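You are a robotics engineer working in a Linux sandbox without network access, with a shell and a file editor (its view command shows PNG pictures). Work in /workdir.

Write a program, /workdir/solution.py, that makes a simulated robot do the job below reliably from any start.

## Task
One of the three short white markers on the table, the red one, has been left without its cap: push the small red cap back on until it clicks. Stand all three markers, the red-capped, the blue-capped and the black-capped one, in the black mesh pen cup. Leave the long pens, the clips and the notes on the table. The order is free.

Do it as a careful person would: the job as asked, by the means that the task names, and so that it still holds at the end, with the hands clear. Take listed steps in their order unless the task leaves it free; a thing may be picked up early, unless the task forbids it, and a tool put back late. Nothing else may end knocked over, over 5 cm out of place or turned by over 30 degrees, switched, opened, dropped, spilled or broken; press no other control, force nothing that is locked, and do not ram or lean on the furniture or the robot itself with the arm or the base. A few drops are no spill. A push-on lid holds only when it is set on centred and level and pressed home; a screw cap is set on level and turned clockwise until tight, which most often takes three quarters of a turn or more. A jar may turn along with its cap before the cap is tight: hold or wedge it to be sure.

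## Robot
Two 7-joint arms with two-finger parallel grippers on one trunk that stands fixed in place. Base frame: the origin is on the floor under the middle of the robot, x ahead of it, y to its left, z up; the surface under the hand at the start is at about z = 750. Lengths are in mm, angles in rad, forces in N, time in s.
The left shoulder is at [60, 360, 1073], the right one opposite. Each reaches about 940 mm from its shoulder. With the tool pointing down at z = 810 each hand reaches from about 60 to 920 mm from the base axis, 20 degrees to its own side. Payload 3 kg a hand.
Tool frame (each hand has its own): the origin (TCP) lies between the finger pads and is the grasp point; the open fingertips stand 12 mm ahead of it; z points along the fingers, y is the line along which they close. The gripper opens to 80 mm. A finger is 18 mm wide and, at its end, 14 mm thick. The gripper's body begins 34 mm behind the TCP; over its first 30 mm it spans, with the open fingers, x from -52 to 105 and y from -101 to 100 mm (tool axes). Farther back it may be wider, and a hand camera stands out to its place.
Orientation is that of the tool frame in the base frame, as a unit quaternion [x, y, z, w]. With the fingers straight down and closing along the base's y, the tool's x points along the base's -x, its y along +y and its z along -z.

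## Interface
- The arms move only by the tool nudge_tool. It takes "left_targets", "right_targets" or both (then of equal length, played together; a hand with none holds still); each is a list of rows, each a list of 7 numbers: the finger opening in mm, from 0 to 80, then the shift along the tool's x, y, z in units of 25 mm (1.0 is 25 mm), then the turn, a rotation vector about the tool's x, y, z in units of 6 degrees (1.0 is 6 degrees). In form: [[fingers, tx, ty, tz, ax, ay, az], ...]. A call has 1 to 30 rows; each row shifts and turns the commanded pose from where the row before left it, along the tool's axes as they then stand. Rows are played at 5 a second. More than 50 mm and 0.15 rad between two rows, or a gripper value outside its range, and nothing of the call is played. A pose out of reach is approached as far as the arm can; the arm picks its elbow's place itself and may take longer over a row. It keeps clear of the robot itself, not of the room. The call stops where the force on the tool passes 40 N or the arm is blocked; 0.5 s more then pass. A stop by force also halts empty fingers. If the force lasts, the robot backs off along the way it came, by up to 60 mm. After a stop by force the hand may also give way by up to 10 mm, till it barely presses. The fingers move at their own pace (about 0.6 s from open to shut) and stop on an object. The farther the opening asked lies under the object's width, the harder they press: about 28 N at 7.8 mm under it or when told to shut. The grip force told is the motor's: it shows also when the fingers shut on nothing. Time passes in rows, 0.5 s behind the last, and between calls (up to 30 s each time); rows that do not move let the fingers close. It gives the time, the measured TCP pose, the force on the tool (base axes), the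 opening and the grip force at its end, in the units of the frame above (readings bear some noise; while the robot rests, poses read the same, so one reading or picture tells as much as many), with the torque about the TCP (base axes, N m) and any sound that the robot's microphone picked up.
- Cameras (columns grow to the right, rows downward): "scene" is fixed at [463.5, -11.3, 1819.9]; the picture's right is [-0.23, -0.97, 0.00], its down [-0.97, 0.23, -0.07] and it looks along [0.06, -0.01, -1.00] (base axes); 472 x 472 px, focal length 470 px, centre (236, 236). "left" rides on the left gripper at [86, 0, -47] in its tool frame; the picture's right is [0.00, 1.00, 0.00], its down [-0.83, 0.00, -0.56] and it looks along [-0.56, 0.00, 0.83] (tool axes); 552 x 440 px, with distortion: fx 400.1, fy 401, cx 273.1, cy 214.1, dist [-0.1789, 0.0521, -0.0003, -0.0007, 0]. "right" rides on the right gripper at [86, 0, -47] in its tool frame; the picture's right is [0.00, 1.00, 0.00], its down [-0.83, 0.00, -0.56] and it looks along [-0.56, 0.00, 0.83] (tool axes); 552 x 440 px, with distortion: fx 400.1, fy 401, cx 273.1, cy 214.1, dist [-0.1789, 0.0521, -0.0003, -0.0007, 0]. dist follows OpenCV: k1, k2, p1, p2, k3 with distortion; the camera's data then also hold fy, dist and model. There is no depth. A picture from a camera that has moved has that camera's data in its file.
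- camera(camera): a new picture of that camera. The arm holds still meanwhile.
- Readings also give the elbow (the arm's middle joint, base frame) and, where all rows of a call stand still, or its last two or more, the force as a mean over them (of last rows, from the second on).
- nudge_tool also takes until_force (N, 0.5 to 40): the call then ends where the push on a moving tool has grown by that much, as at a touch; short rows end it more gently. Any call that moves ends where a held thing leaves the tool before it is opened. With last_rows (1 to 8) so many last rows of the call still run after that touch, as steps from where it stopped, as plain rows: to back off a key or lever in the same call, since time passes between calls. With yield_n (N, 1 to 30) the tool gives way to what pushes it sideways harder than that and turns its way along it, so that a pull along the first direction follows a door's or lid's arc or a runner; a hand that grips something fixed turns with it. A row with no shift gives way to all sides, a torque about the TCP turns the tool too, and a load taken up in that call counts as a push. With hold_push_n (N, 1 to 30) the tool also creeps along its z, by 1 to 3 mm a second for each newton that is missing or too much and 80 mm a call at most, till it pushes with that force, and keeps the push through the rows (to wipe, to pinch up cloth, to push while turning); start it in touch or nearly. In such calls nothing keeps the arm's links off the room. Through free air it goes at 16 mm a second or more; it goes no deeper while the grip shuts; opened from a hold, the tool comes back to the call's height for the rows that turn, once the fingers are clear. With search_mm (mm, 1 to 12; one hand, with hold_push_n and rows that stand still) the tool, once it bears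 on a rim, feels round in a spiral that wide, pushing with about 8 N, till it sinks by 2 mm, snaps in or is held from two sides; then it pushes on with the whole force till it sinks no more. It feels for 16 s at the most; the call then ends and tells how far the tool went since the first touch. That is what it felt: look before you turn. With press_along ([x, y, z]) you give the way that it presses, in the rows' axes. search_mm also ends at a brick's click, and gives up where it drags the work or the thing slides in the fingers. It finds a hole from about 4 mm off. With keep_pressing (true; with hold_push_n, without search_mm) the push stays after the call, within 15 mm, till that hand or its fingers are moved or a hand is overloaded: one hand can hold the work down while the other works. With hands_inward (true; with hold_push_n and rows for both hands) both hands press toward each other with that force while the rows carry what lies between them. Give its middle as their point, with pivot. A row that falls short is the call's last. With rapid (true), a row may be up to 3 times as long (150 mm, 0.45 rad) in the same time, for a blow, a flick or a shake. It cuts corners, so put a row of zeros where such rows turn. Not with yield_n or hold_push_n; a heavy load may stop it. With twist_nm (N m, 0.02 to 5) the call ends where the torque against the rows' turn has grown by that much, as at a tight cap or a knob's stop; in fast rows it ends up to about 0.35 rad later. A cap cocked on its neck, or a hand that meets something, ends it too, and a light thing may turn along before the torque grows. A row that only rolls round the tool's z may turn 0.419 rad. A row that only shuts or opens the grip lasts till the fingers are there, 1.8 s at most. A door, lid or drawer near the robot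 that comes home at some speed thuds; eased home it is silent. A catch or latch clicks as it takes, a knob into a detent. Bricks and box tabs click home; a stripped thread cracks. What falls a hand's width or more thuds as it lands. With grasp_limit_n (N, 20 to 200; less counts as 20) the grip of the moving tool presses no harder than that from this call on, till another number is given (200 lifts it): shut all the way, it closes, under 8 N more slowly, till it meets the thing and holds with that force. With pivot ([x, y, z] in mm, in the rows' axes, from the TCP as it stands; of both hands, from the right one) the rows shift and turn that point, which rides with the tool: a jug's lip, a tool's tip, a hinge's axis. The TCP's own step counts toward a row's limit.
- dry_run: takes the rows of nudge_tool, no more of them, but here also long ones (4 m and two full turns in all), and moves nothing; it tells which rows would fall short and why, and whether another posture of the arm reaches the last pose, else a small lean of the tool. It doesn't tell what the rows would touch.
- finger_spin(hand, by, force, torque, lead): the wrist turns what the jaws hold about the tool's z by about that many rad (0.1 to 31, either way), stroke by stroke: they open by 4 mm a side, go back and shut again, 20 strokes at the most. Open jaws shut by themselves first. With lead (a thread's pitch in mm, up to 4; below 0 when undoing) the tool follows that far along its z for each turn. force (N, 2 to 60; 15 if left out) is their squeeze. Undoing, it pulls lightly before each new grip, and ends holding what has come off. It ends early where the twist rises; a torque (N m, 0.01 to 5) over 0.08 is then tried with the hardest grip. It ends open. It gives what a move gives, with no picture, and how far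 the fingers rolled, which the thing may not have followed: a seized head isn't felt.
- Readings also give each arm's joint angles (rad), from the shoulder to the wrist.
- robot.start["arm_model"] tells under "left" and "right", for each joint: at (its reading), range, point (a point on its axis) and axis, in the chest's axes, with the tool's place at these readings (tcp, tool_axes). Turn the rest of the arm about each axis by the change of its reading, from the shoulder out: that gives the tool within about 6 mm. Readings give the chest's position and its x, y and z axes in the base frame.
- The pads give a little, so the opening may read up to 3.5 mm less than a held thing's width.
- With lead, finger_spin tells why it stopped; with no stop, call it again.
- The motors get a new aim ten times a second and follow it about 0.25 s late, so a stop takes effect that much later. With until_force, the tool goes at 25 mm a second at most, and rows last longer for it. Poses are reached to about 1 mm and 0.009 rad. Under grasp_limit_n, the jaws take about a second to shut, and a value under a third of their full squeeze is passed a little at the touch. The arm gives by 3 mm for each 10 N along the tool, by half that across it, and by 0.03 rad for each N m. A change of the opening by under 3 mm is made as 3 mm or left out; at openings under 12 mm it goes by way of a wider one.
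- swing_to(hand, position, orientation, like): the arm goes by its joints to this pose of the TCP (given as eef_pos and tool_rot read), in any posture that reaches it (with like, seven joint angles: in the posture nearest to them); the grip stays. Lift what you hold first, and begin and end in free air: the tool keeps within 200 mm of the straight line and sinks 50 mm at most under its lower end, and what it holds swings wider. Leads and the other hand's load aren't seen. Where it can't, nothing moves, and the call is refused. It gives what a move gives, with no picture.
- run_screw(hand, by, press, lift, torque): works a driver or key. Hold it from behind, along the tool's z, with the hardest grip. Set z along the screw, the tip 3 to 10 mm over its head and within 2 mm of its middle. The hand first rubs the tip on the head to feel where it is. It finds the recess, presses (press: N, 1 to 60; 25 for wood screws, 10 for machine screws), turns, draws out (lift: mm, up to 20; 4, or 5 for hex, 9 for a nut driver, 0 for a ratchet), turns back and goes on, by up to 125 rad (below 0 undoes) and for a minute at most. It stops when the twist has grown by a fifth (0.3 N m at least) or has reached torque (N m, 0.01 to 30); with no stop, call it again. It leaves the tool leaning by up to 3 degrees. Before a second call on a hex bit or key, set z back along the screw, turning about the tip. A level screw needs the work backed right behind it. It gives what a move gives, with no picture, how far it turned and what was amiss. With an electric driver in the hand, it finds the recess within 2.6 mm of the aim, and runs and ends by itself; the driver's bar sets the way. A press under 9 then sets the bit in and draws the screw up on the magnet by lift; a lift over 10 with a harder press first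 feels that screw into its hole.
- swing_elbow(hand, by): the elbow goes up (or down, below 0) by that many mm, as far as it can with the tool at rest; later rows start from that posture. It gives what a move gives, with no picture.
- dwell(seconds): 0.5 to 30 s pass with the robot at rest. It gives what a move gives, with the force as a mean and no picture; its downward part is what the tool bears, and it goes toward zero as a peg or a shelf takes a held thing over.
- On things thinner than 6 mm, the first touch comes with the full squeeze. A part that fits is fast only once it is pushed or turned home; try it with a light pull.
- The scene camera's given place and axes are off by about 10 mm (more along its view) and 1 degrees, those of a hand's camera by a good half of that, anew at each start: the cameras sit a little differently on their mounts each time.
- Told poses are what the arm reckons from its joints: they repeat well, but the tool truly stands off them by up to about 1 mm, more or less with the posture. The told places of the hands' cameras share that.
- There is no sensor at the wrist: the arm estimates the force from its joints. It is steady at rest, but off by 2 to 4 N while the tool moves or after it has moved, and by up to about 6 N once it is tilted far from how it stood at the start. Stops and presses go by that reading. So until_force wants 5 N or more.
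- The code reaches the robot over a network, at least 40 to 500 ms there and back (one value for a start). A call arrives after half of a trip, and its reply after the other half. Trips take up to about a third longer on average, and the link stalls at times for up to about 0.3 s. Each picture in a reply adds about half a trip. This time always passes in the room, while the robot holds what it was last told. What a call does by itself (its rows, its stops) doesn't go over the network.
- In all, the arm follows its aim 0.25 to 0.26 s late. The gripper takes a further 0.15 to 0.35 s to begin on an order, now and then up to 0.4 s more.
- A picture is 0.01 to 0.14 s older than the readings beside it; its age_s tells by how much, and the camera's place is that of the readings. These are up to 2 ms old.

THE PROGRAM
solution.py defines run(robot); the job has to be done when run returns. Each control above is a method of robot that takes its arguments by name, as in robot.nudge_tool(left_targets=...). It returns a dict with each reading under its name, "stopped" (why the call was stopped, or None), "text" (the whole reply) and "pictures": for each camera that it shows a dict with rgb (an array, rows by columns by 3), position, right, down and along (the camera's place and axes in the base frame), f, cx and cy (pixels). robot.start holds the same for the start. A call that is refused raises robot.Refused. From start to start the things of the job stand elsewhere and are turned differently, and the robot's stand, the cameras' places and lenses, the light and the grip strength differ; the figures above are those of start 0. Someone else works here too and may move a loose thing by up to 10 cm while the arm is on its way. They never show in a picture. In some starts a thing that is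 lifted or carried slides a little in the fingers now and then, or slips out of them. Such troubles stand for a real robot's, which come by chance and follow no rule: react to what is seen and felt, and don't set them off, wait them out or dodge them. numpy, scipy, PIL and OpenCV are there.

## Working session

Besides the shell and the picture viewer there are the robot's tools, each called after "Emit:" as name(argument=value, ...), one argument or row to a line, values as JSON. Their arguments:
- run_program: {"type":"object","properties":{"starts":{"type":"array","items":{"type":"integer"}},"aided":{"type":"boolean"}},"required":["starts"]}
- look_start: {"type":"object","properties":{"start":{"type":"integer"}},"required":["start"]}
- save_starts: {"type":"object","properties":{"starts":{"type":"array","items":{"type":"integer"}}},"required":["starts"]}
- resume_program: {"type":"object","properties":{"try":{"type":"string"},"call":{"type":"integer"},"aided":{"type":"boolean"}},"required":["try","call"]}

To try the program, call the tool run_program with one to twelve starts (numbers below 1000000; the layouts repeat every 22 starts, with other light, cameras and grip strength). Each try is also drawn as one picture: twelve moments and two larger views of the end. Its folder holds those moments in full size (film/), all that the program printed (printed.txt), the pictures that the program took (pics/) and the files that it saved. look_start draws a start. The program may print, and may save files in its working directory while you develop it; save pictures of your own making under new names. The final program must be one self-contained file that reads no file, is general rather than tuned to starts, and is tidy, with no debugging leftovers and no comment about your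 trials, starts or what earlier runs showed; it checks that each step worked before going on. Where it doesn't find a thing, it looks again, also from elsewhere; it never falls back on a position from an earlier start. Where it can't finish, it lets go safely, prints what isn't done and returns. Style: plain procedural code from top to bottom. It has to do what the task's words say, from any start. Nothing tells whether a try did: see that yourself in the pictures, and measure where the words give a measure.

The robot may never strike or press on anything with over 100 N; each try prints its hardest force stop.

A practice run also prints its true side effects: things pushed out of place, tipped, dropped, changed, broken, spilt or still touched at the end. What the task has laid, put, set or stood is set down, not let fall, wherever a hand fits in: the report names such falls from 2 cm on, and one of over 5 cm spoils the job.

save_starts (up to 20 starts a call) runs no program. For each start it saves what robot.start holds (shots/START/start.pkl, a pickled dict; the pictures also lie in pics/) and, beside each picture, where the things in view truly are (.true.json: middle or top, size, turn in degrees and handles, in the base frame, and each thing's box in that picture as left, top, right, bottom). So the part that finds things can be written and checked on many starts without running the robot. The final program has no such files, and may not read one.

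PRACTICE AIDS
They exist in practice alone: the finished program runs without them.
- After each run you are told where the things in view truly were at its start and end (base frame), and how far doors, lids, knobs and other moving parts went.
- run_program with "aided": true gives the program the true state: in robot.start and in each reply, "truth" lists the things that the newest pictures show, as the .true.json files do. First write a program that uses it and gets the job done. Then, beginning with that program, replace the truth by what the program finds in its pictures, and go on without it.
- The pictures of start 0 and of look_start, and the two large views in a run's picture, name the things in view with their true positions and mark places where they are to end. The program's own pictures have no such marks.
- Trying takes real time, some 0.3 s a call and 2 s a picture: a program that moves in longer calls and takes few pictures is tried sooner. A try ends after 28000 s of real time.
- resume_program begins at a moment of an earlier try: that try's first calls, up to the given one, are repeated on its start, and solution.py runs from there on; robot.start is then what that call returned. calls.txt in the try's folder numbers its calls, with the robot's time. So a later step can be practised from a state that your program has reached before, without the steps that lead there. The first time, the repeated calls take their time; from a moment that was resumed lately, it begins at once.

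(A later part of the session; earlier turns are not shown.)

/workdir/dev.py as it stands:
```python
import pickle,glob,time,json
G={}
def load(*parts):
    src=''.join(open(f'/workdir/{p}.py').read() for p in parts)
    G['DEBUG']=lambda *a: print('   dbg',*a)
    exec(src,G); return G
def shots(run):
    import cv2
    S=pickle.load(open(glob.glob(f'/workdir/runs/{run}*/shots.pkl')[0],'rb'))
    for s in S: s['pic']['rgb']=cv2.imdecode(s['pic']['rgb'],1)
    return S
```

Emit:
run_program(
  starts=[11,14],
  aided=true,
)

```text
start 11: the program crashed; ended at 3 s after 2 calls; force stops 0; side effects: none; picture: runs/008_start11/film.png
truly, at the start (base frame, mm): red marker middle [809.0, -106.0, 755.0], turned 15.0 degrees; pen cup middle [902.0, 219.0, 799.0], turned -52.0 degrees; blue marker middle [469.0, -85.0, 755.0], turned 0.0 degrees; black marker middle [543.0, 179.0, 755.0], turned -30.0 degrees; marker cap middle [563.0, 213.0, 755.0], turned -30.0 degrees; black pen button middle [684.0, -135.0, 767.0], slid to -0.0 (shut 0.0, open 7.0); medium pink clip jaw middle [654.0, -165.0, 756.0], turned to -0.0 degrees (shut 0.0, open 36.0); gel pen middle [638.0, -192.0, 755.0], turned 113.0 degrees; pen cap middle [630.0, -122.0, 757.0], turned -95.0 degrees; medium binder clip middle [653.0, -165.0, 753.0], turned 58.0 degrees; upper medium pink clip handle middle [666.0, -145.0, 754.0], turned to -0.0 degrees (shut 0.0, open 163.0); marker cap middle [510.0, 19.0, 763.0], turned -90.0 degrees; gel pen middle [643.0, -75.0, 761.0], turned -149.0 degrees; black pen refill middle [684.0, -133.0, 755.0], slid to -0.0 (shut 0.0, open 7.0); lower medium pink clip handle middle [665.0, -146.0, 752.0], turned to -0.0 degrees (shut 0.0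, open 163.0); memo note middle [643.0, -132.0, 751.0], its own corners [[678.0, -91.0, 751.0], [603.0, -97.0, 751.0], [608.0, -172.0, 756.0], [683.0, -167.0, 750.0]], 100% lying open
truly, at the end (base frame, mm): red marker middle [809.0, -106.0, 755.0], turned 15.0 degrees; pen cup middle [902.0, 219.0, 799.0], turned -52.0 degrees; blue marker middle [469.0, -85.0, 755.0], turned 0.0 degrees; black marker middle [543.0, 179.0, 755.0], turned -30.0 degrees; black pen button middle [571.0, -222.0, 756.0], slid to -0.0 (shut 0.0, open 7.0); marker cap middle [563.0, 213.0, 755.0], turned -30.0 degrees; storage box lid middle [737.0, -534.0, 827.0], turned to 182.3 degrees (shut 0.0, open 182.0); memo note middle [607.0, -207.0, 750.0], its own corners [[588.0, -257.0, 750.0], [657.0, -226.0, 750.0], [627.0, -157.0, 750.0], [557.0, -187.0, 750.0]], 100% lying open; storage box middle [728.0, -389.0, 798.0], turned -87.0 degrees; gel pen middle [638.0, -192.0, 755.0], turned 113.0 degrees; phone middle [590.0, -732.0, 754.0], turned 84.0 degrees; memo note middle [696.0, -220.0, 750.0], its own corners [[735.0, -184.0, 750.0], [659.0, -181.0, 750.0], [657.0, -257.0, 750.0], [733.0, -260.0, 750.0]], 100% lying open; medium pink clip jaw middle [654.0, -165.0, 756.0], turned to -0.0 degrees (shut 0.0, open 36.0); medium binder clip middle [653.0, -165.0, 753.0], turned 58.0 degrees
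truly, parts that move: black pen button slides from 0 (shut) to 7 (open) mm: -0 at the start, -0 to -0 on the way, -0 at the end; medium pink clip jaw turns from 0 (shut) to 36 (open) degrees: -0 at the start, -0 to -0 on the way, -0 at the end; upper medium pink clip handle turns from 0 (shut) to 163 (open) degrees: -0 at the start, -0 to -0 on the way, -0 at the end; black pen refill slides from 0 (shut) to 7 (open) mm: -0 at the start, -0 to -0 on the way, -0 at the end; lower medium pink clip handle turns from 0 (shut) to 163 (open) degrees: -0 at the start, -0 to -0 on the way, -0 at the end; storage box lid turns from 0 (shut) to 182 (open) degrees: 182.3 at the start, 182.3 to 182.3 on the way, 182.3 at the end
Traceback (most recent call last):
  File "solution.py", line 152, in run
    c = [np.array(x['centre']) for x in t if x['name'] == 'marker cap' and x['centre'][2] > 760][0]
        ~~~~~~~~~~~~~~~~~~~~~~~~~~~~~~~~~~~~~~~~~~~~~~~~~~~~~~~~~~~~~~~~~~~~~~~~~~~~~~~~~~~~~~~~^^^
IndexError: list index out of range

start 14: the program crashed; ended at 2 s after 2 calls; force stops 0; side effects: none; picture: runs/008_start14/film.png
truly, at the start (base frame, mm): red marker middle [809.0, -205.0, 755.0], turned 15.0 degrees; pen cup middle [672.0, 29.0, 799.0], turned -167.0 degrees; blue marker middle [469.0, -184.0, 755.0], turned 0.0 degrees; black marker middle [543.0, 79.0, 755.0], turned -30.0 degrees; black pen button middle [572.0, -321.0, 756.0], slid to -0.0 (shut 0.0, open 7.0); marker cap middle [563.0, 113.0, 755.0], turned -30.0 degrees; memo note middle [607.0, -307.0, 750.0], its own corners [[588.0, -357.0, 750.0], [657.0, -326.0, 750.0], [627.0, -257.0, 750.0], [557.0, -287.0, 750.0]], 100% lying open; gel pen middle [638.0, -292.0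, 755.0], turned 113.0 degrees; medium pink clip jaw middle [654.0, -265.0, 756.0], turned to -0.0 degrees (shut 0.0, open 36.0); pen cap middle [630.0, -218.0, 756.0], turned 84.0 degrees; medium binder clip middle [653.0, -265.0, 753.0], turned 58.0 degrees; black pen button middle [682.0, -238.0, 768.0], slid to -0.0 (shut 0.0, open 7.0); memo note middle [596.0, -205.0, 750.0], its own corners [[628.0, -248.0, 750.0], [639.0, -173.0, 750.0], [564.0, -161.0, 750.0], [552.0, -236.0, 750.0]], 100% lying open; memo note middle [643.0, -233.0, 751.0], its own corners [[678.0, -192.0, 751.0], [603.0, -198.0, 751.0], [609.0, -273.0, 756.0], [684.0, -268.0, 750.0]], 100% lying open; upper medium pink clip handle middle [666.0, -245.0, 754.0], turned to -0.0 degrees (shut 0.0, open 163.0); lower medium pink clip handle middle [666.0, -246.0, 752.0], turned to -0.0 degrees (shut 0.0, open 163.0)
truly, at the end (base frame, mm): red marker middle [809.0, -205.0, 755.0], turned 15.0 degrees; pen cup middle [672.0, 29.0, 799.0], turned -167.0 degrees; blue marker middle [469.0, -184.0, 755.0], turned 0.0 degrees; black marker middle [543.0, 79.0, 755.0], turned -30.0 degrees; black pen button middle [572.0, -321.0, 756.0], slid to -0.0 (shut 0.0, open 7.0); memo note middle [607.0, -307.0, 750.0], its own corners [[588.0, -357.0, 750.0], [657.0, -326.0, 750.0], [627.0, -257.0, 750.0], [557.0, -287.0, 750.0]], 100% lying open; gel pen middle [638.0, -292.0, 755.0], turned 113.0 degrees; marker cap middle [470.0, -145.0, 755.0], turned 0.0 degrees; medium pink clip jaw middle [654.0, -265.0, 756.0], turned to -0.0 degrees (shut 0.0, open 36.0); memo note middle [596.0, -205.0, 750.0], its own corners [[628.0, -248.0, 750.0], [639.0, -173.0, 750.0], [564.0, -161.0, 750.0], [552.0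, -236.0, 750.0]], 100% lying open; medium binder clip middle [653.0, -265.0, 753.0], turned 58.0 degrees; pen cap middle [630.0, -218.0, 756.0], turned 84.0 degrees; storage box middle [728.0, -489.0, 798.0], turned -87.0 degrees; memo note middle [643.0, -233.0, 751.0], its own corners [[678.0, -192.0, 751.0], [603.0, -198.0, 751.0], [609.0, -273.0, 756.0], [684.0, -268.0, 750.0]], 100% lying open; memo note middle [696.0, -320.0, 750.0], its own corners [[735.0, -283.0, 750.0], [659.0, -281.0, 750.0], [657.0, -357.0, 750.0], [733.0, -359.0, 750.0]], 100% lying open; upper medium pink clip handle middle [666.0, -245.0, 754.0], turned to -0.0 degrees (shut 0.0, open 163.0)
truly, parts that move: black pen button slides from 0 (shut) to 7 (open) mm: -0 at the start, -0 to -0 on the way, -0 at the end; medium pink clip jaw turns from 0 (shut) to 36 (open) degrees: -0 at the start, -0 to -0 on the way, -0 at the end; upper medium pink clip handle turns from 0 (shut) to 163 (open) degrees: -0 at the start, -0 to -0 on the way, -0 at the end; lower medium pink clip handle turns from 0 (shut) to 163 (open) degrees: -0 at the start, -0 to -0 on the way, -0 at the end
Traceback (most recent call last):
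  File "solution.py", line 152, in run
    c = [np.array(x['centre']) for x in t if x['name'] == 'marker cap' and x['centre'][2] > 760][0]
        ~~~~~~~~~~~~~~~~~~~~~~~~~~~~~~~~~~~~~~~~~~~~~~~~~~~~~~~~~~~~~~~~~~~~~~~~~~~~~~~~~~~~~~~~^^^
IndexError: list index out of range
```

```bash
cd /workdir; python - <<'EOF'
s=open('explore4.py').read()
s=s.replace("c = [np.array(x['centre']) for x in t if x['name'] == 'marker cap' and x['centre'][2] > 760][0]","c = [np.array(x['centre']) for x in t if x['name'] == 'blue marker'][0] + [41, 103.5, 0]")
open('explore4.py','w').write(s)
EOF
cat p_motion.py explore4.py > solution.py
```

```text
(no output)
```

Emit:
run_program(
  starts=[11,14],
  aided=true,
)

```text
start 11: the program ran to its end; ended at 19 s after 17 calls; force stops 0; side effects: none; picture: runs/009_start11/film.png
truly, at the start (base frame, mm): red marker middle [809.0, -106.0, 755.0], turned 15.0 degrees; pen cup middle [902.0, 219.0, 799.0], turned -52.0 degrees; blue marker middle [469.0, -85.0, 755.0], turned 0.0 degrees; black marker middle [543.0, 179.0, 755.0], turned -30.0 degrees; marker cap middle [563.0, 213.0, 755.0], turned -30.0 degrees; black pen button middle [684.0, -135.0, 767.0], slid to -0.0 (shut 0.0, open 7.0); medium pink clip jaw middle [654.0, -165.0, 756.0], turned to -0.0 degrees (shut 0.0, open 36.0); gel pen middle [638.0, -192.0, 755.0], turned 113.0 degrees; pen cap middle [630.0, -122.0, 757.0], turned -95.0 degrees; medium binder clip middle [653.0, -165.0, 753.0], turned 58.0 degrees; upper medium pink clip handle middle [666.0, -145.0, 754.0], turned to -0.0 degrees (shut 0.0, open 163.0); marker cap middle [510.0, 19.0, 763.0], turned -90.0 degrees; gel pen middle [643.0, -75.0, 761.0], turned -149.0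 degrees; black pen refill middle [684.0, -133.0, 755.0], slid to -0.0 (shut 0.0, open 7.0); lower medium pink clip handle middle [665.0, -146.0, 752.0], turned to -0.0 degrees (shut 0.0, open 163.0); memo note middle [643.0, -132.0, 751.0], its own corners [[678.0, -91.0, 751.0], [603.0, -97.0, 751.0], [608.0, -172.0, 756.0], [683.0, -167.0, 750.0]], 100% lying open
truly, at the end (base frame, mm): red marker middle [809.0, -106.0, 755.0], turned 15.0 degrees; pen cup middle [902.0, 219.0, 799.0], turned -52.0 degrees; blue marker middle [469.0, -85.0, 755.0], turned 0.0 degrees; black marker middle [543.0, 179.0, 755.0], turned -30.0 degrees; marker cap middle [516.0, 20.0, 755.0], turned -148.0 degrees; marker cap middle [470.0, -45.0, 755.0], turned 0.0 degrees; black pen refill middle [609.0, -18.0, 754.0], slid to -0.0 (shut 0.0, open 7.0); small pink clip jaw middle [604.0, -54.0, 755.0], turned to -0.0 degrees (shut 0.0, open 36.0); small binder clip middle [604.0, -54.0, 753.0], turned -50.0 degrees; memo note middle [631.0, -42.0, 750.0], its own corners [[684.0, -44.0, 750.0], [632.0, 11.0, 750.0], [577.0, -41.0, 750.0], [629.0, -96.0, 751.0]], 100% lying open; upper small pink clip handle middle [615.0, -67.0, 754.0], turned to -0.0 degrees (shut 0.0, open 165.0); clear pen refill middle [652.0, -16.0, 755.0], slid to -0.0 (shut 0.0, open 7.0); black pen refill middle [660.0, 7.0, 756.0], slid to -0.0 (shut 0.0, open 7.0); lower small pink clip handle middle [615.0, -67.0, 752.0], turned to -0.0 degrees (shut 0.0, open 165.0); memo note middle [596.0, -104.0, 750.0], its own corners [[628.0, -147.0, 750.0], [639.0, -72.0, 750.0], [564.0, -61.0, 750.0], [553.0, -136.0, 750.0]], 100% lying open; marker cap middle [563.0, 213.0, 755.0], turned -30.0 degrees
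truly, parts that move: black pen button slides from 0 (shut) to 7 (open) mm: -0 at the start, -0 to -0 on the way, -0 at the end; medium pink clip jaw turns from 0 (shut) to 36 (open) degrees: -0 at the start, -0 to -0 on the way, -0 at the end; upper medium pink clip handle turns from 0 (shut) to 163 (open) degrees: -0 at the start, -0 to -0 on the way, -0 at the end; black pen refill slides from 0 (shut) to 7 (open) mm: -0 at the start, -0 to -0 on the way, -0 at the end; lower medium pink clip handle turns from 0 (shut) to 163 (open) degrees: -0 at the start, -0 to -0 on the way, -0 at the end; storage box lid turns from 0 (shut) to 182 (open) degrees: 182.3 at the start, 182.3 to 182.3 on the way, 182.3 at the end; small pink clip jaw turns from 0 (shut) to 36 (open) degrees: -0 at the start, -0 to -0 on the way, -0 at the end; upper small pink clip handle turns from 0 (shut) to 165 (open) degrees: -0 at the start, -0 to -0 on the way, -0 at the end
held for 10 moves, time 18.6

start 14: the program ran to its end; ended at 38 s after 36 calls; force stops 0; side effects: red marker/cap is still touched; picture: runs/009_start14/film.png
truly, at the start (base frame, mm): red marker middle [809.0, -205.0, 755.0], turned 15.0 degrees; pen cup middle [672.0, 29.0, 799.0], turned -167.0 degrees; blue marker middle [469.0, -184.0, 755.0], turned 0.0 degrees; black marker middle [543.0, 79.0, 755.0], turned -30.0 degrees; black pen button middle [572.0, -321.0, 756.0], slid to -0.0 (shut 0.0, open 7.0); marker cap middle [563.0, 113.0, 755.0], turned -30.0 degrees; memo note middle [607.0, -307.0, 750.0], its own corners [[588.0, -357.0, 750.0], [657.0, -326.0, 750.0], [627.0, -257.0, 750.0], [557.0, -287.0, 750.0]], 100% lying open; gel pen middle [638.0, -292.0,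 755.0], turned 113.0 degrees; medium pink clip jaw middle [654.0, -265.0, 756.0], turned to -0.0 degrees (shut 0.0, open 36.0); pen cap middle [630.0, -218.0, 756.0], turned 84.0 degrees; medium binder clip middle [653.0, -265.0, 753.0], turned 58.0 degrees; black pen button middle [682.0, -238.0, 768.0], slid to -0.0 (shut 0.0, open 7.0); memo note middle [596.0, -205.0, 750.0], its own corners [[628.0, -248.0, 750.0], [639.0, -173.0, 750.0], [564.0, -161.0, 750.0], [552.0, -236.0, 750.0]], 100% lying open; memo note middle [643.0, -233.0, 751.0], its own corners [[678.0, -192.0, 751.0], [603.0, -198.0, 751.0], [609.0, -273.0, 756.0], [684.0, -268.0, 750.0]], 100% lying open; upper medium pink clip handle middle [666.0, -245.0, 754.0], turned to -0.0 degrees (shut 0.0, open 163.0); lower medium pink clip handle middle [666.0, -246.0, 752.0], turned to -0.0 degrees (shut 0.0, open 163.0)
truly, at the end (base frame, mm): red marker middle [809.0, -205.0, 755.0], turned 15.0 degrees; pen cup middle [672.0, 29.0, 799.0], turned -167.0 degrees; blue marker middle [469.0, -184.0, 755.0], turned 0.0 degrees; black marker middle [543.0, 79.0, 755.0], turned -30.0 degrees; marker cap middle [510.0, -80.0, 829.0], turned -89.0 degrees; marker cap middle [470.0, -145.0, 755.0], turned 0.0 degrees; black pen refill middle [610.0, -119.0, 754.0], slid to -0.0 (shut 0.0, open 7.0); small pink clip jaw middle [604.0, -154.0, 755.0], turned to -0.0 degrees (shut 0.0, open 36.0); small binder clip middle [604.0, -154.0, 753.0], turned -50.0 degrees; upper small pink clip handle middle [615.0, -167.0, 754.0], turned to -0.0 degrees (shut 0.0, open 165.0); memo note middle [630.0, -142.0, 750.0], its own corners [[684.0, -144.0, 750.0], [632.0, -89.0, 750.0], [577.0, -141.0, 750.0], [629.0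, -196.0, 750.0]], 100% lying open; lower small pink clip handle middle [615.0, -167.0, 752.0], turned to -0.0 degrees (shut 0.0, open 165.0); clear pen refill middle [652.0, -115.0, 755.0], slid to -0.0 (shut 0.0, open 7.0); black pen refill middle [660.0, -93.0, 756.0], slid to -0.0 (shut 0.0, open 7.0); memo note middle [596.0, -205.0, 750.0], its own corners [[628.0, -248.0, 750.0], [639.0, -173.0, 750.0], [564.0, -161.0, 750.0], [552.0, -236.0, 750.0]], 100% lying open; gel pen middle [643.0, -177.0, 761.0], turned -151.0 degrees
truly, parts that move: black pen button slides from 0 (shut) to 7 (open) mm: -0 at the start, -0 to -0 on the way, -0 at the end; medium pink clip jaw turns from 0 (shut) to 36 (open) degrees: -0 at the start, -0 to -0 on the way, -0 at the end; upper medium pink clip handle turns from 0 (shut) to 163 (open) degrees: -0 at the start, -0 to -0 on the way, -0 at the end; lower medium pink clip handle turns from 0 (shut) to 163 (open) degrees: -0 at the start, -0 to -0 on the way, -0 at the end; black pen refill slides from 0 (shut) to 7 (open) mm: -0 at the start, -0 to -0 on the way, -0 at the end; small pink clip jaw turns from 0 (shut) to 36 (open) degrees: -0 at the start, -0 to -0 on the way, -0 at the end; upper small pink clip handle turns from 0 (shut) to 165 (open) degrees: -0 at the start, -0 to -0 on the way, -0 at the end; lower small pink clip handle turns from 0 (shut) to 165 (open) degrees: -0 at the start, -0 to -0 on the way, -0 at the end
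held for 29 moves, time 38.4
```

```bash
cd /workdir; for s in 11 14; do cat runs/009_start$s/log.txt | cut -c1-160; echo; done
```

```text
2.6 [399.8 429.9 999.4] w 29.7 0.0 []  
6.1 [510.5  18.9 801.4] w 29.7 0.1 [([0.6, -0.5, 38.4], 0, -90.0)]  
7.3 [509.9  17.9 770.4] w 29.7 0.0 [([0.6, 1.0, 7.4], 0, -90.0)]  
8.8 [509.9  18.2 771.2] w 9.8 37.5 [([1.2, 0.1, 8.2], 0, -90.0)]  
9.7 [509.8  18.  841.1] w 9.8 36.8 [([1.3, 0.3, 8.1], 0, -90.0)]  
10.5 [509.9  58.6 840.9] w 9.8 37.0 [([1.0, -0.2, 7.9], 0, -90.0)]  
11.3 [510.7  18.6 841.2] w 9.8 36.2 [([0.8, -0.1, 8.2], 0, -90.0)]  
12.1 [509.8  57.6 841.9] w 9.8 36.8 [([0.9, -0.2, 7.9], 0, -90.0)]  
12.9 [510.1  18.5 841.1] w 9.8 37.2 [([1.2, -0.3, 8.1], 0, -90.0)]  
13.7 [510.  58. 841.] w 9.8 36.8 [([1.4, 0.2, 8.0], 0, -90.0)]  
14.5 [509.9  18.4 841.2] w 9.8 36.9 [([1.1, -0.1, 8.2], 0, -90.0)]  
15.3 [509.5  57.8 840.8] w 9.8 37.2 [([1.2, 0.7, 7.8], 0, -90.0)]  
16.1 [510.   18.8 840.8] w 9.8 37.1 [([0.9, -0.5, 7.8], 0, -90.0)]  
16.9 [509.7  58.4 840.5] w 9.8 36.9 [([0.9, 0.1, 7.5], 0, -90.0)]  
17.7 [510.2  19.3 840.5] w 10.1 0.1 [([1.4, 0.0, 39.5], 3, -101.0)]  
18.6 [510.7  42.5 840.8] w 0.0 29.1 [] thud stopped in row 1 (left hand): the held thing left the tool; 

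2.2 [399.9 429.3 999.8] w 30.3 0.1 []  
6.2 [510.9 -79.4 798.1] w 30.3 0.0 [([0.2, -1.3, 35.1], 0, -90.0)]  
7.2 [510.5 -80.3 770.4] w 30.3 0.1 [([0.6, -0.1, 7.4], 0, -90.0)]  
8.4 [510.3 -80.3 770.3] w 9.7 44.0 [([0.4, 0.0, 7.3], 0, -90.0)]  
9.6 [510.1 -79.3 840.6] w 9.7 43.8 [([-0.4, -0.6, 7.6], 0, -90.0)]  
10.4 [509.8 -39.5 839.9] w 9.7 44.0 [([-0.5, -0.3, 6.9], 1, -90.0)]  
11.3 [510.1 -79.2 840.3] w 9.7 43.5 [([0.2, 0.1, 7.3], 0, -90.0)]  
12.2 [510.3 -39.2 840.3] w 9.7 43.9 [([0.4, -0.0, 7.3], 1, -90.0)]  
13.1 [510.2 -79.5 840.4] w 9.7 44.7 [([-0.2, -0.5, 7.4], 1, -90.0)]  
14.0 [509.8 -39.5 840.6] w 9.7 43.7 [([-0.5, -0.2, 7.6], 1, -90.0)]  
14.9 [509.9 -79.4 840. ] w 9.7 44.3 [([0.3, -1.0, 7.0], 1, -90.0)]  
15.8 [510.5 -40.  840.1] w 9.7 43.9 [([0.4, -0.3, 7.1], 1, -90.0)]  
16.8 [509.8 -79.2 839.8] w 9.7 44.0 [([-0.0, 0.3, 7.8], 1, -90.0)]  
17.8 [510.  -39.4 840.1] w 9.7 44.0 [([-0.4, -0.4, 7.1], 1, -90.0)]  
18.8 [510.2 -79.5 839.9] w 9.7 43.8 [([-0.2, -0.5, 6.9], 1, -90.0)]  
19.6 [510.4 -40.9 840.5] w 9.7 43.9 [([0.3, -0.3, 7.5], 1, -90.0)]  
20.6 [510.  -79.7 839.5] w 9.7 44.0 [([-0.2, -0.2, 7.5], 1, -90.0)]  
21.5 [510.6 -40.6 840.2] w 9.7 43.8 [([0.2, -0.7, 7.2], 1, -90.0)]  
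22.4 [510.3 -80.5 839.4] w 9.7 44.3 [([-0.1, -0.5, 7.4], 1, -90.0)]  
24.0 [510.3 -39.8 839.6] w 9.7 43.8 [([0.1, -0.3, 7.6], 1, -90.0)]  
24.8 [510.9 -80.2 839.4] w 9.5 44.3 [([0.2, -1.2, 9.4], 0, -89.0)]  
26.4 [510.8 -40.  839. ] w 9.5 43.7 [([-0.2, 0.2, 10.0], 0, -89.0)]  
27.2 [510.3 -79.4 839.2] w 9.5 44.2 [([-0.2, -0.6, 10.2], 0, -89.0)]  
28.2 [511.  -40.1 839.5] w 9.5 44.2 [([0.1, 0.1, 9.5], 0, -89.0)]  
29.0 [510.9 -79.2 839.2] w 9.5 44.5 [([0.0, 0.2, 10.2], 0, -89.0)]  
29.9 [510.2 -40.4 839.2] w 9.5 44.1 [([-0.2, -0.5, 10.2], 0, -89.0)]  
30.9 [511.1 -79.7 839.3] w 9.5 43.7 [([-0.1, -0.3, 9.3], 0, -89.0)]  
31.9 [510.9 -40.2 839.8] w 9.5 43.6 [([0.0, 0.3, 9.8], 0, -89.0)]  
32.8 [510.3 -79.7 838.7] w 9.5 44.6 [([0.0, -0.4, 9.7], 0, -89.0)]  
33.7 [510.4 -40.2 838.7] w 9.5 44.3 [([0.5, -0.0, 9.7], 0, -89.0)]  
34.6 [511.3 -79.5 838.9] w 9.5 43.9 [([-0.1, -0.5, 9.9], 0, -89.0)]  
35.5 [511.1 -39.4 839. ] w 9.5 43.5 [([-0.3, -0.5, 10.0], 0, -89.0)]  
36.5 [510.7 -80.4 839.4] w 9.5 43.6 [([0.2, -0.9, 10.4], 0, -89.0)]  
37.6 [511.5 -40.  839. ] w 9.5 43.8 [([0.4, -0.3, 10.0], 0, -89.0)]  
38.4 [510.7 -80.  839. ] w 9.5 43.4 [([0.5, -0.4, 10.0], 0, -89.0)]  
```

```bash
cd /workdir
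cat > tmp/m1.py <<'EOF'
import sys; sys.path.insert(0,'/workdir')
import dev, cv2, numpy as np
run=sys.argv[1]; S=dev.shots(run)
idx=[int(a) for a in sys.argv[4:]]
if not idx: print([(i,s['cam'][0],s['tag']) for i,s in enumerate(S)]); sys.exit()
cols=int(sys.argv[2]); sc=float(sys.argv[3])
ims=[]
for i in idx:
    im=cv2.resize(np.ascontiguousarray(S[i]['pic']['rgb'][...,::-1]),(int(552*sc),int(440*sc)),interpolation=cv2.INTER_AREA)
    cv2.putText(im,f"{i} {S[i]['cam']} {S[i]['tag']}",(3,14),0,0.5,(0,255,255),1); ims.append(im)
while len(ims)%cols: ims.append(np.zeros_like(ims[0]))
cv2.imwrite('/workdir/tmp/m.png',np.vstack([np.hstack(ims[i:i+cols]) for i in range(0,len(ims),cols)]))
EOF
python tmp/m1.py 007_start1 3 1; python tmp/m1.py 007_start7 3 1;  python tmp/m1.py 007_start7 3 1 4 5 7 8 9 11 12 13 14
```

```text
[(0, 's', 'survey'), (1, 'l', 'pads'), (2, 'r', 'pads'), (3, 'l', 'overview'), (4, 'r', 'hover red marker'), (5, 'r', 'low red marker'), (6, 'r', 'gripped red marker'), (7, 'l', 'hover cap'), (8, 'l', 'hover cap'), (9, 'l', 'low cap'), (10, 'l', 'gripped cap'), (11, 'r', 'meet red marker'), (12, 'l', 'meet red marker'), (13, 'r', 'near red marker'), (14, 'l', 'near red marker'), (15, 'r', 'pushed red marker'), (16, 'l', 'pushed red marker'), (17, 'l', 'taken red marker'), (18, 'l', 'overcup 0'), (19, 'l', 'incup 0'), (20, 'l', 'placed 0'), (21, 'r', 'hover blue marker'), (22, 'r', 'low blue marker'), (23, 'r', 'gripped blue marker'), (24, 'r', 'meet blue marker'), (25, 'l', 'meet blue marker'), (26, 'r', 'both blue marker'), (27, 'l', 'taken blue marker'), (28, 'l', 'overcup 1'), (29, 'l', 'incup 1'), (30, 'l', 'placed 1'), (31, 'r', 'hover black marker'), (32, 'r', 'low black marker'), (33, 'r', 'gripped black marker')]
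[(0, 's', 'survey'), (1, 'l', 'pads'), (2, 'r', 'pads'), (3, 'l', 'overview'), (4, 'r', 'hover red marker'), (5, 'r', 'low red marker'), (6, 'r', 'gripped red marker'), (7, 'l', 'hover cap'), (8, 'l', 'hover cap'), (9, 'l', 'low cap'), (10, 'l', 'gripped cap'), (11, 'r', 'meet red marker'), (12, 'l', 'meet red marker'), (13, 'r', 'near red marker'), (14, 'l', 'near red marker'), (15, 'r', 'pushed red marker'), (16, 'l', 'pushed red marker'), (17, 'l', 'taken red marker'), (18, 'l', 'overcup 0'), (19, 'l', 'incup 0'), (20, 'l', 'placed 0'), (21, 'r', 'hover blue marker'), (22, 'r', 'low blue marker'), (23, 'r', 'gripped blue marker'), (24, 'r', 'meet blue marker'), (25, 'l', 'meet blue marker'), (26, 'r', 'both blue marker'), (27, 'l', 'taken blue marker'), (28, 'l', 'overcup 1'), (29, 'l', 'incup 1'), (30, 'l', 'placed 1'), (31, 'r', 'hover black marker'), (32, 'r', 'low black marker'), (33, 'r', 'gripped black marker')]
```

View /workdir/tmp/m.png

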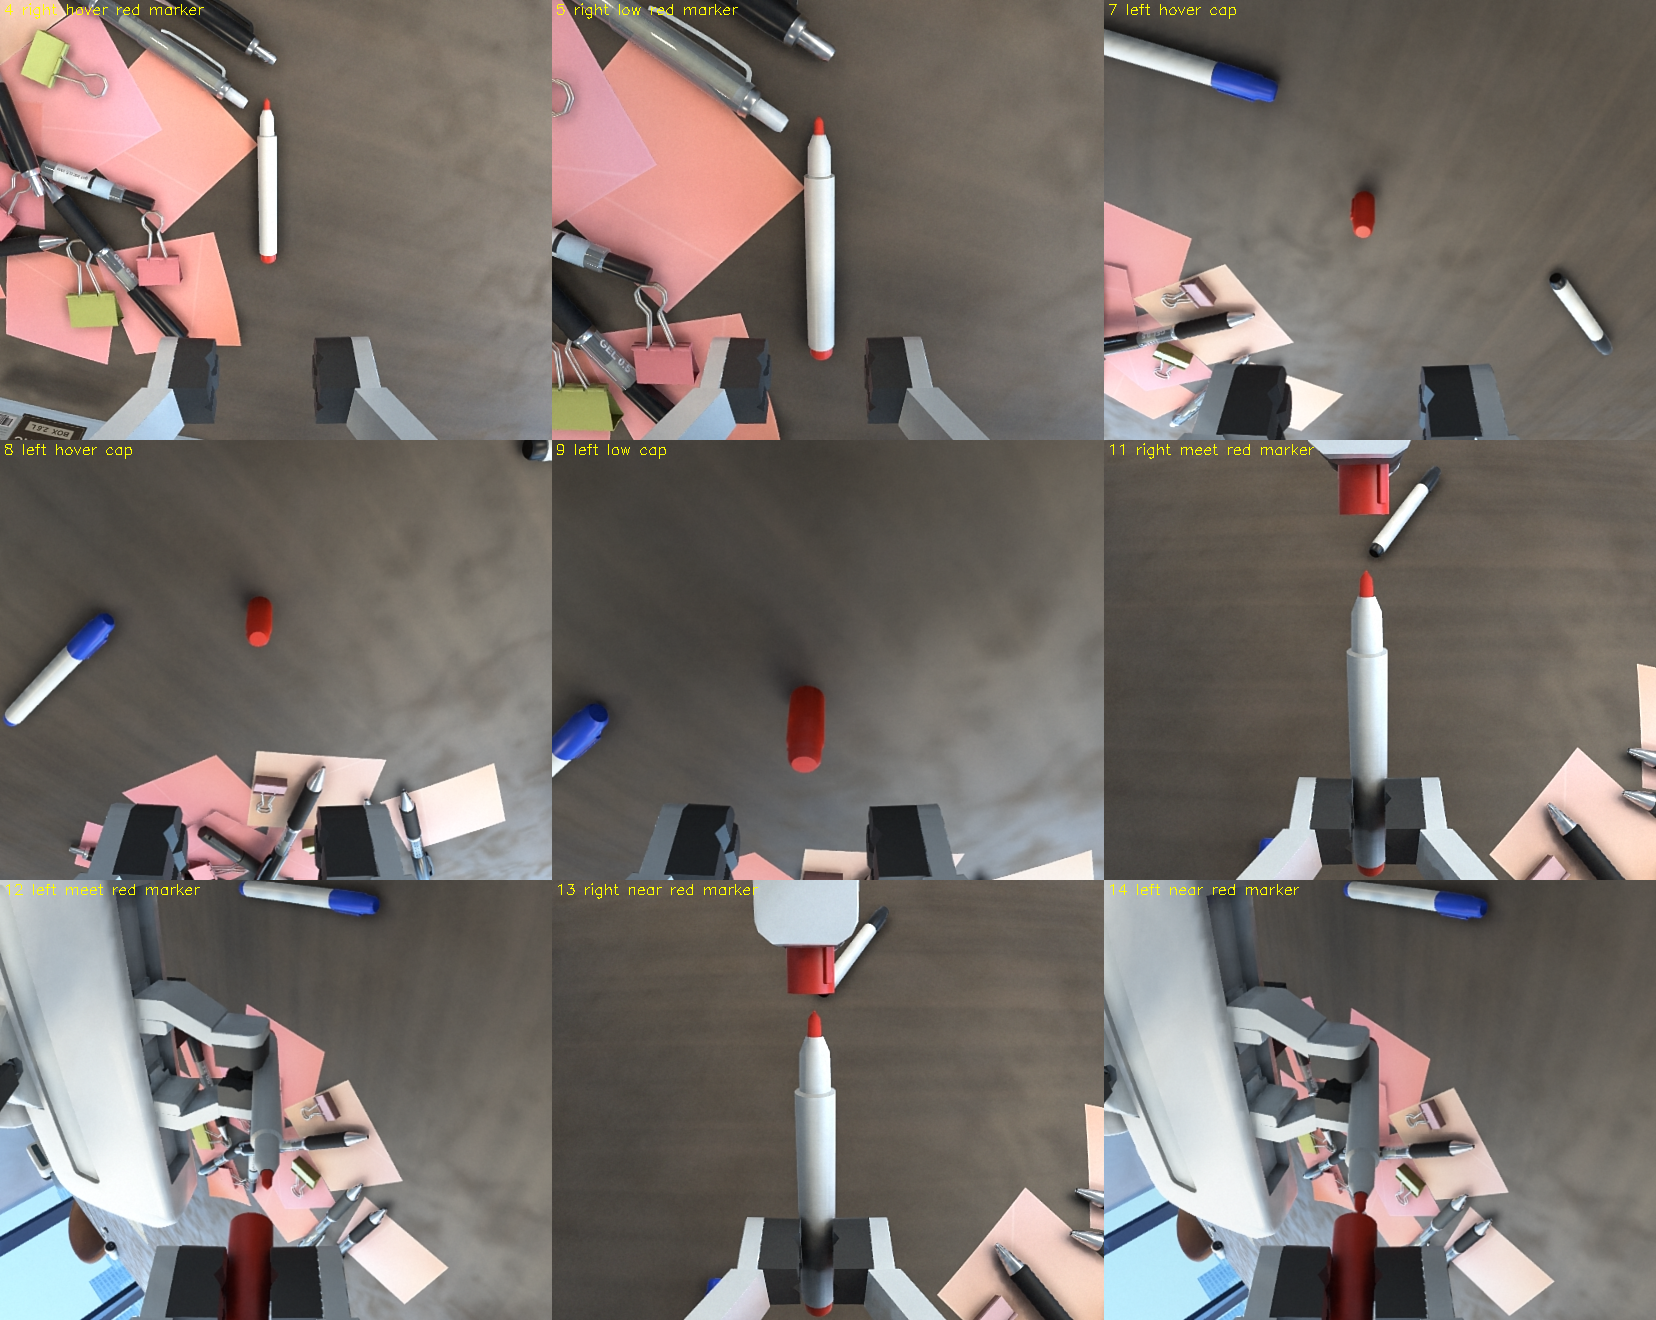

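```bash
cd /workdir; python tmp/m1.py 007_start11 3 1;  python tmp/m1.py 007_start14 3 1; python tmp/m1.py 006_start0 3 1; python tmp/m1.py 007_start1 4 0.75 3 17 18 19 24 25 26 27 28 29 30 31; python - <<'EOF'
import pickle, json
s=pickle.load(open('/workdir/shots/3/start.pkl','rb'))
print(s.keys()); print({k:(v if k!='rgb' else v.shape) for k,v in s['pictures']['scene'].items()})
import glob; print(glob.glob('/workdir/shots/3/pics/*'))
EOF
```

```text
[(0, 's', 'survey'), (1, 'l', 'pads'), (2, 'r', 'pads'), (3, 'l', 'overview'), (4, 'r', 'hover red marker'), (5, 'r', 'low red marker'), (6, 'r', 'gripped red marker'), (7, 'l', 'hover cap'), (8, 'l', 'hover cap'), (9, 'l', 'low cap'), (10, 'l', 'gripped cap'), (11, 'r', 'meet red marker'), (12, 'l', 'meet red marker'), (13, 's', 'dropped'), (14, 'l', 'lying cap'), (15, 'l', 'lying cap'), (16, 'l', 'lying cap'), (17, 'r', 'hover blue marker'), (18, 'r', 'low blue marker'), (19, 'r', 'gripped blue marker'), (20, 'r', 'meet blue marker'), (21, 'l', 'meet blue marker'), (22, 'r', 'both blue marker'), (23, 'l', 'taken blue marker'), (24, 'l', 'overcup 1'), (25, 'l', 'incup 1'), (26, 'l', 'placed 1'), (27, 'r', 'hover black marker'), (28, 'r', 'low black marker'), (29, 'r', 'gripped black marker')]
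[(0, 's', 'survey'), (1, 'l', 'pads'), (2, 'r', 'pads'), (3, 'l', 'overview'), (4, 'r', 'hover red marker'), (5, 'r', 'low red marker'), (6, 'r', 'gripped red marker'), (7, 'l', 'hover cap'), (8, 'l', 'hover cap'), (9, 'l', 'low cap'), (10, 'l', 'gripped cap'), (11, 'r', 'meet red marker'), (12, 'l', 'meet red marker'), (13, 's', 'dropped'), (14, 'l', 'lying cap'), (15, 'l', 'lying cap'), (16, 'l', 'lying cap'), (17, 'r', 'hover blue marker'), (18, 'r', 'low blue marker'), (19, 'r', 'gripped blue marker'), (20, 'r', 'meet blue marker'), (21, 'l', 'meet blue marker'), (22, 'r', 'both blue marker'), (23, 'l', 'taken blue marker'), (24, 'l', 'overcup 1'), (25, 'l', 'incup 1'), (26, 'l', 'placed 1'), (27, 'r', 'hover black marker'), (28, 'r', 'low black marker'), (29, 'r', 'gripped black marker')]
[(0, 's', 'survey'), (1, 'r', 'calib'), (2, 'r', 'calib'), (3, 'r', 'calib'), (4, 'r', 'calib'), (5, 'r', 'calib'), (6, 'l', 'calib'), (7, 'l', 'calib'), (8, 'l', 'calib'), (9, 'l', 'calib'), (10, 'l', 'calib'), (11, 'l', 'hover cap'), (12, 'l', 'low cap'), (13, 'l', 'gripped cap'), (14, 'r', 'hover red marker'), (15, 'r', 'low red marker'), (16, 'r', 'gripped red marker'), (17, 'r', 'meet red marker'), (18, 'l', 'meet red marker'), (19, 's', 'dropped')]
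dict_keys(['stopped', 'text', 'time', 'left_eef_pos', 'left_tool_rot', 'left_contact_force', 'left_wrist_torque', 'left_grip_width', 'left_finger_force', 'left_joint angles', 'left_elbow', 'right_eef_pos', 'right_tool_rot', 'right_contact_force', 'right_wrist_torque', 'right_grip_width', 'right_finger_force', 'right_joint angles', 'right_elbow', 'chest position', 'chest axes', 'pictures', 'arm_model'])
{'position': array([ 296.2, -130.2, 1804.1]), 'right': array([ 0.2342, -0.9722,  0.    ]), 'down': array([-0.9542, -0.2299, -0.1913]), 'along': array([ 0.186 ,  0.0448, -0.9815]), 'f': 464.5, 'cx': 236.0, 'cy': 236.0, 'age_s': 0.035, 'rgb': (472, 472, 3)}
['/workdir/shots/3/pics/000_scene.png', '/workdir/shots/3/pics/000_left.json', '/workdir/shots/3/pics/000_left.png', '/workdir/shots/3/pics/000_scene.json', '/workdir/shots/3/pics/000_scene.true.json', '/workdir/shots/3/pics/000_right.true.json', '/workdir/shots/3/pics/000_right.png', '/workdir/shots/3/pics/000_left.true.json', '/workdir/shots/3/pics/000_right.json']
```

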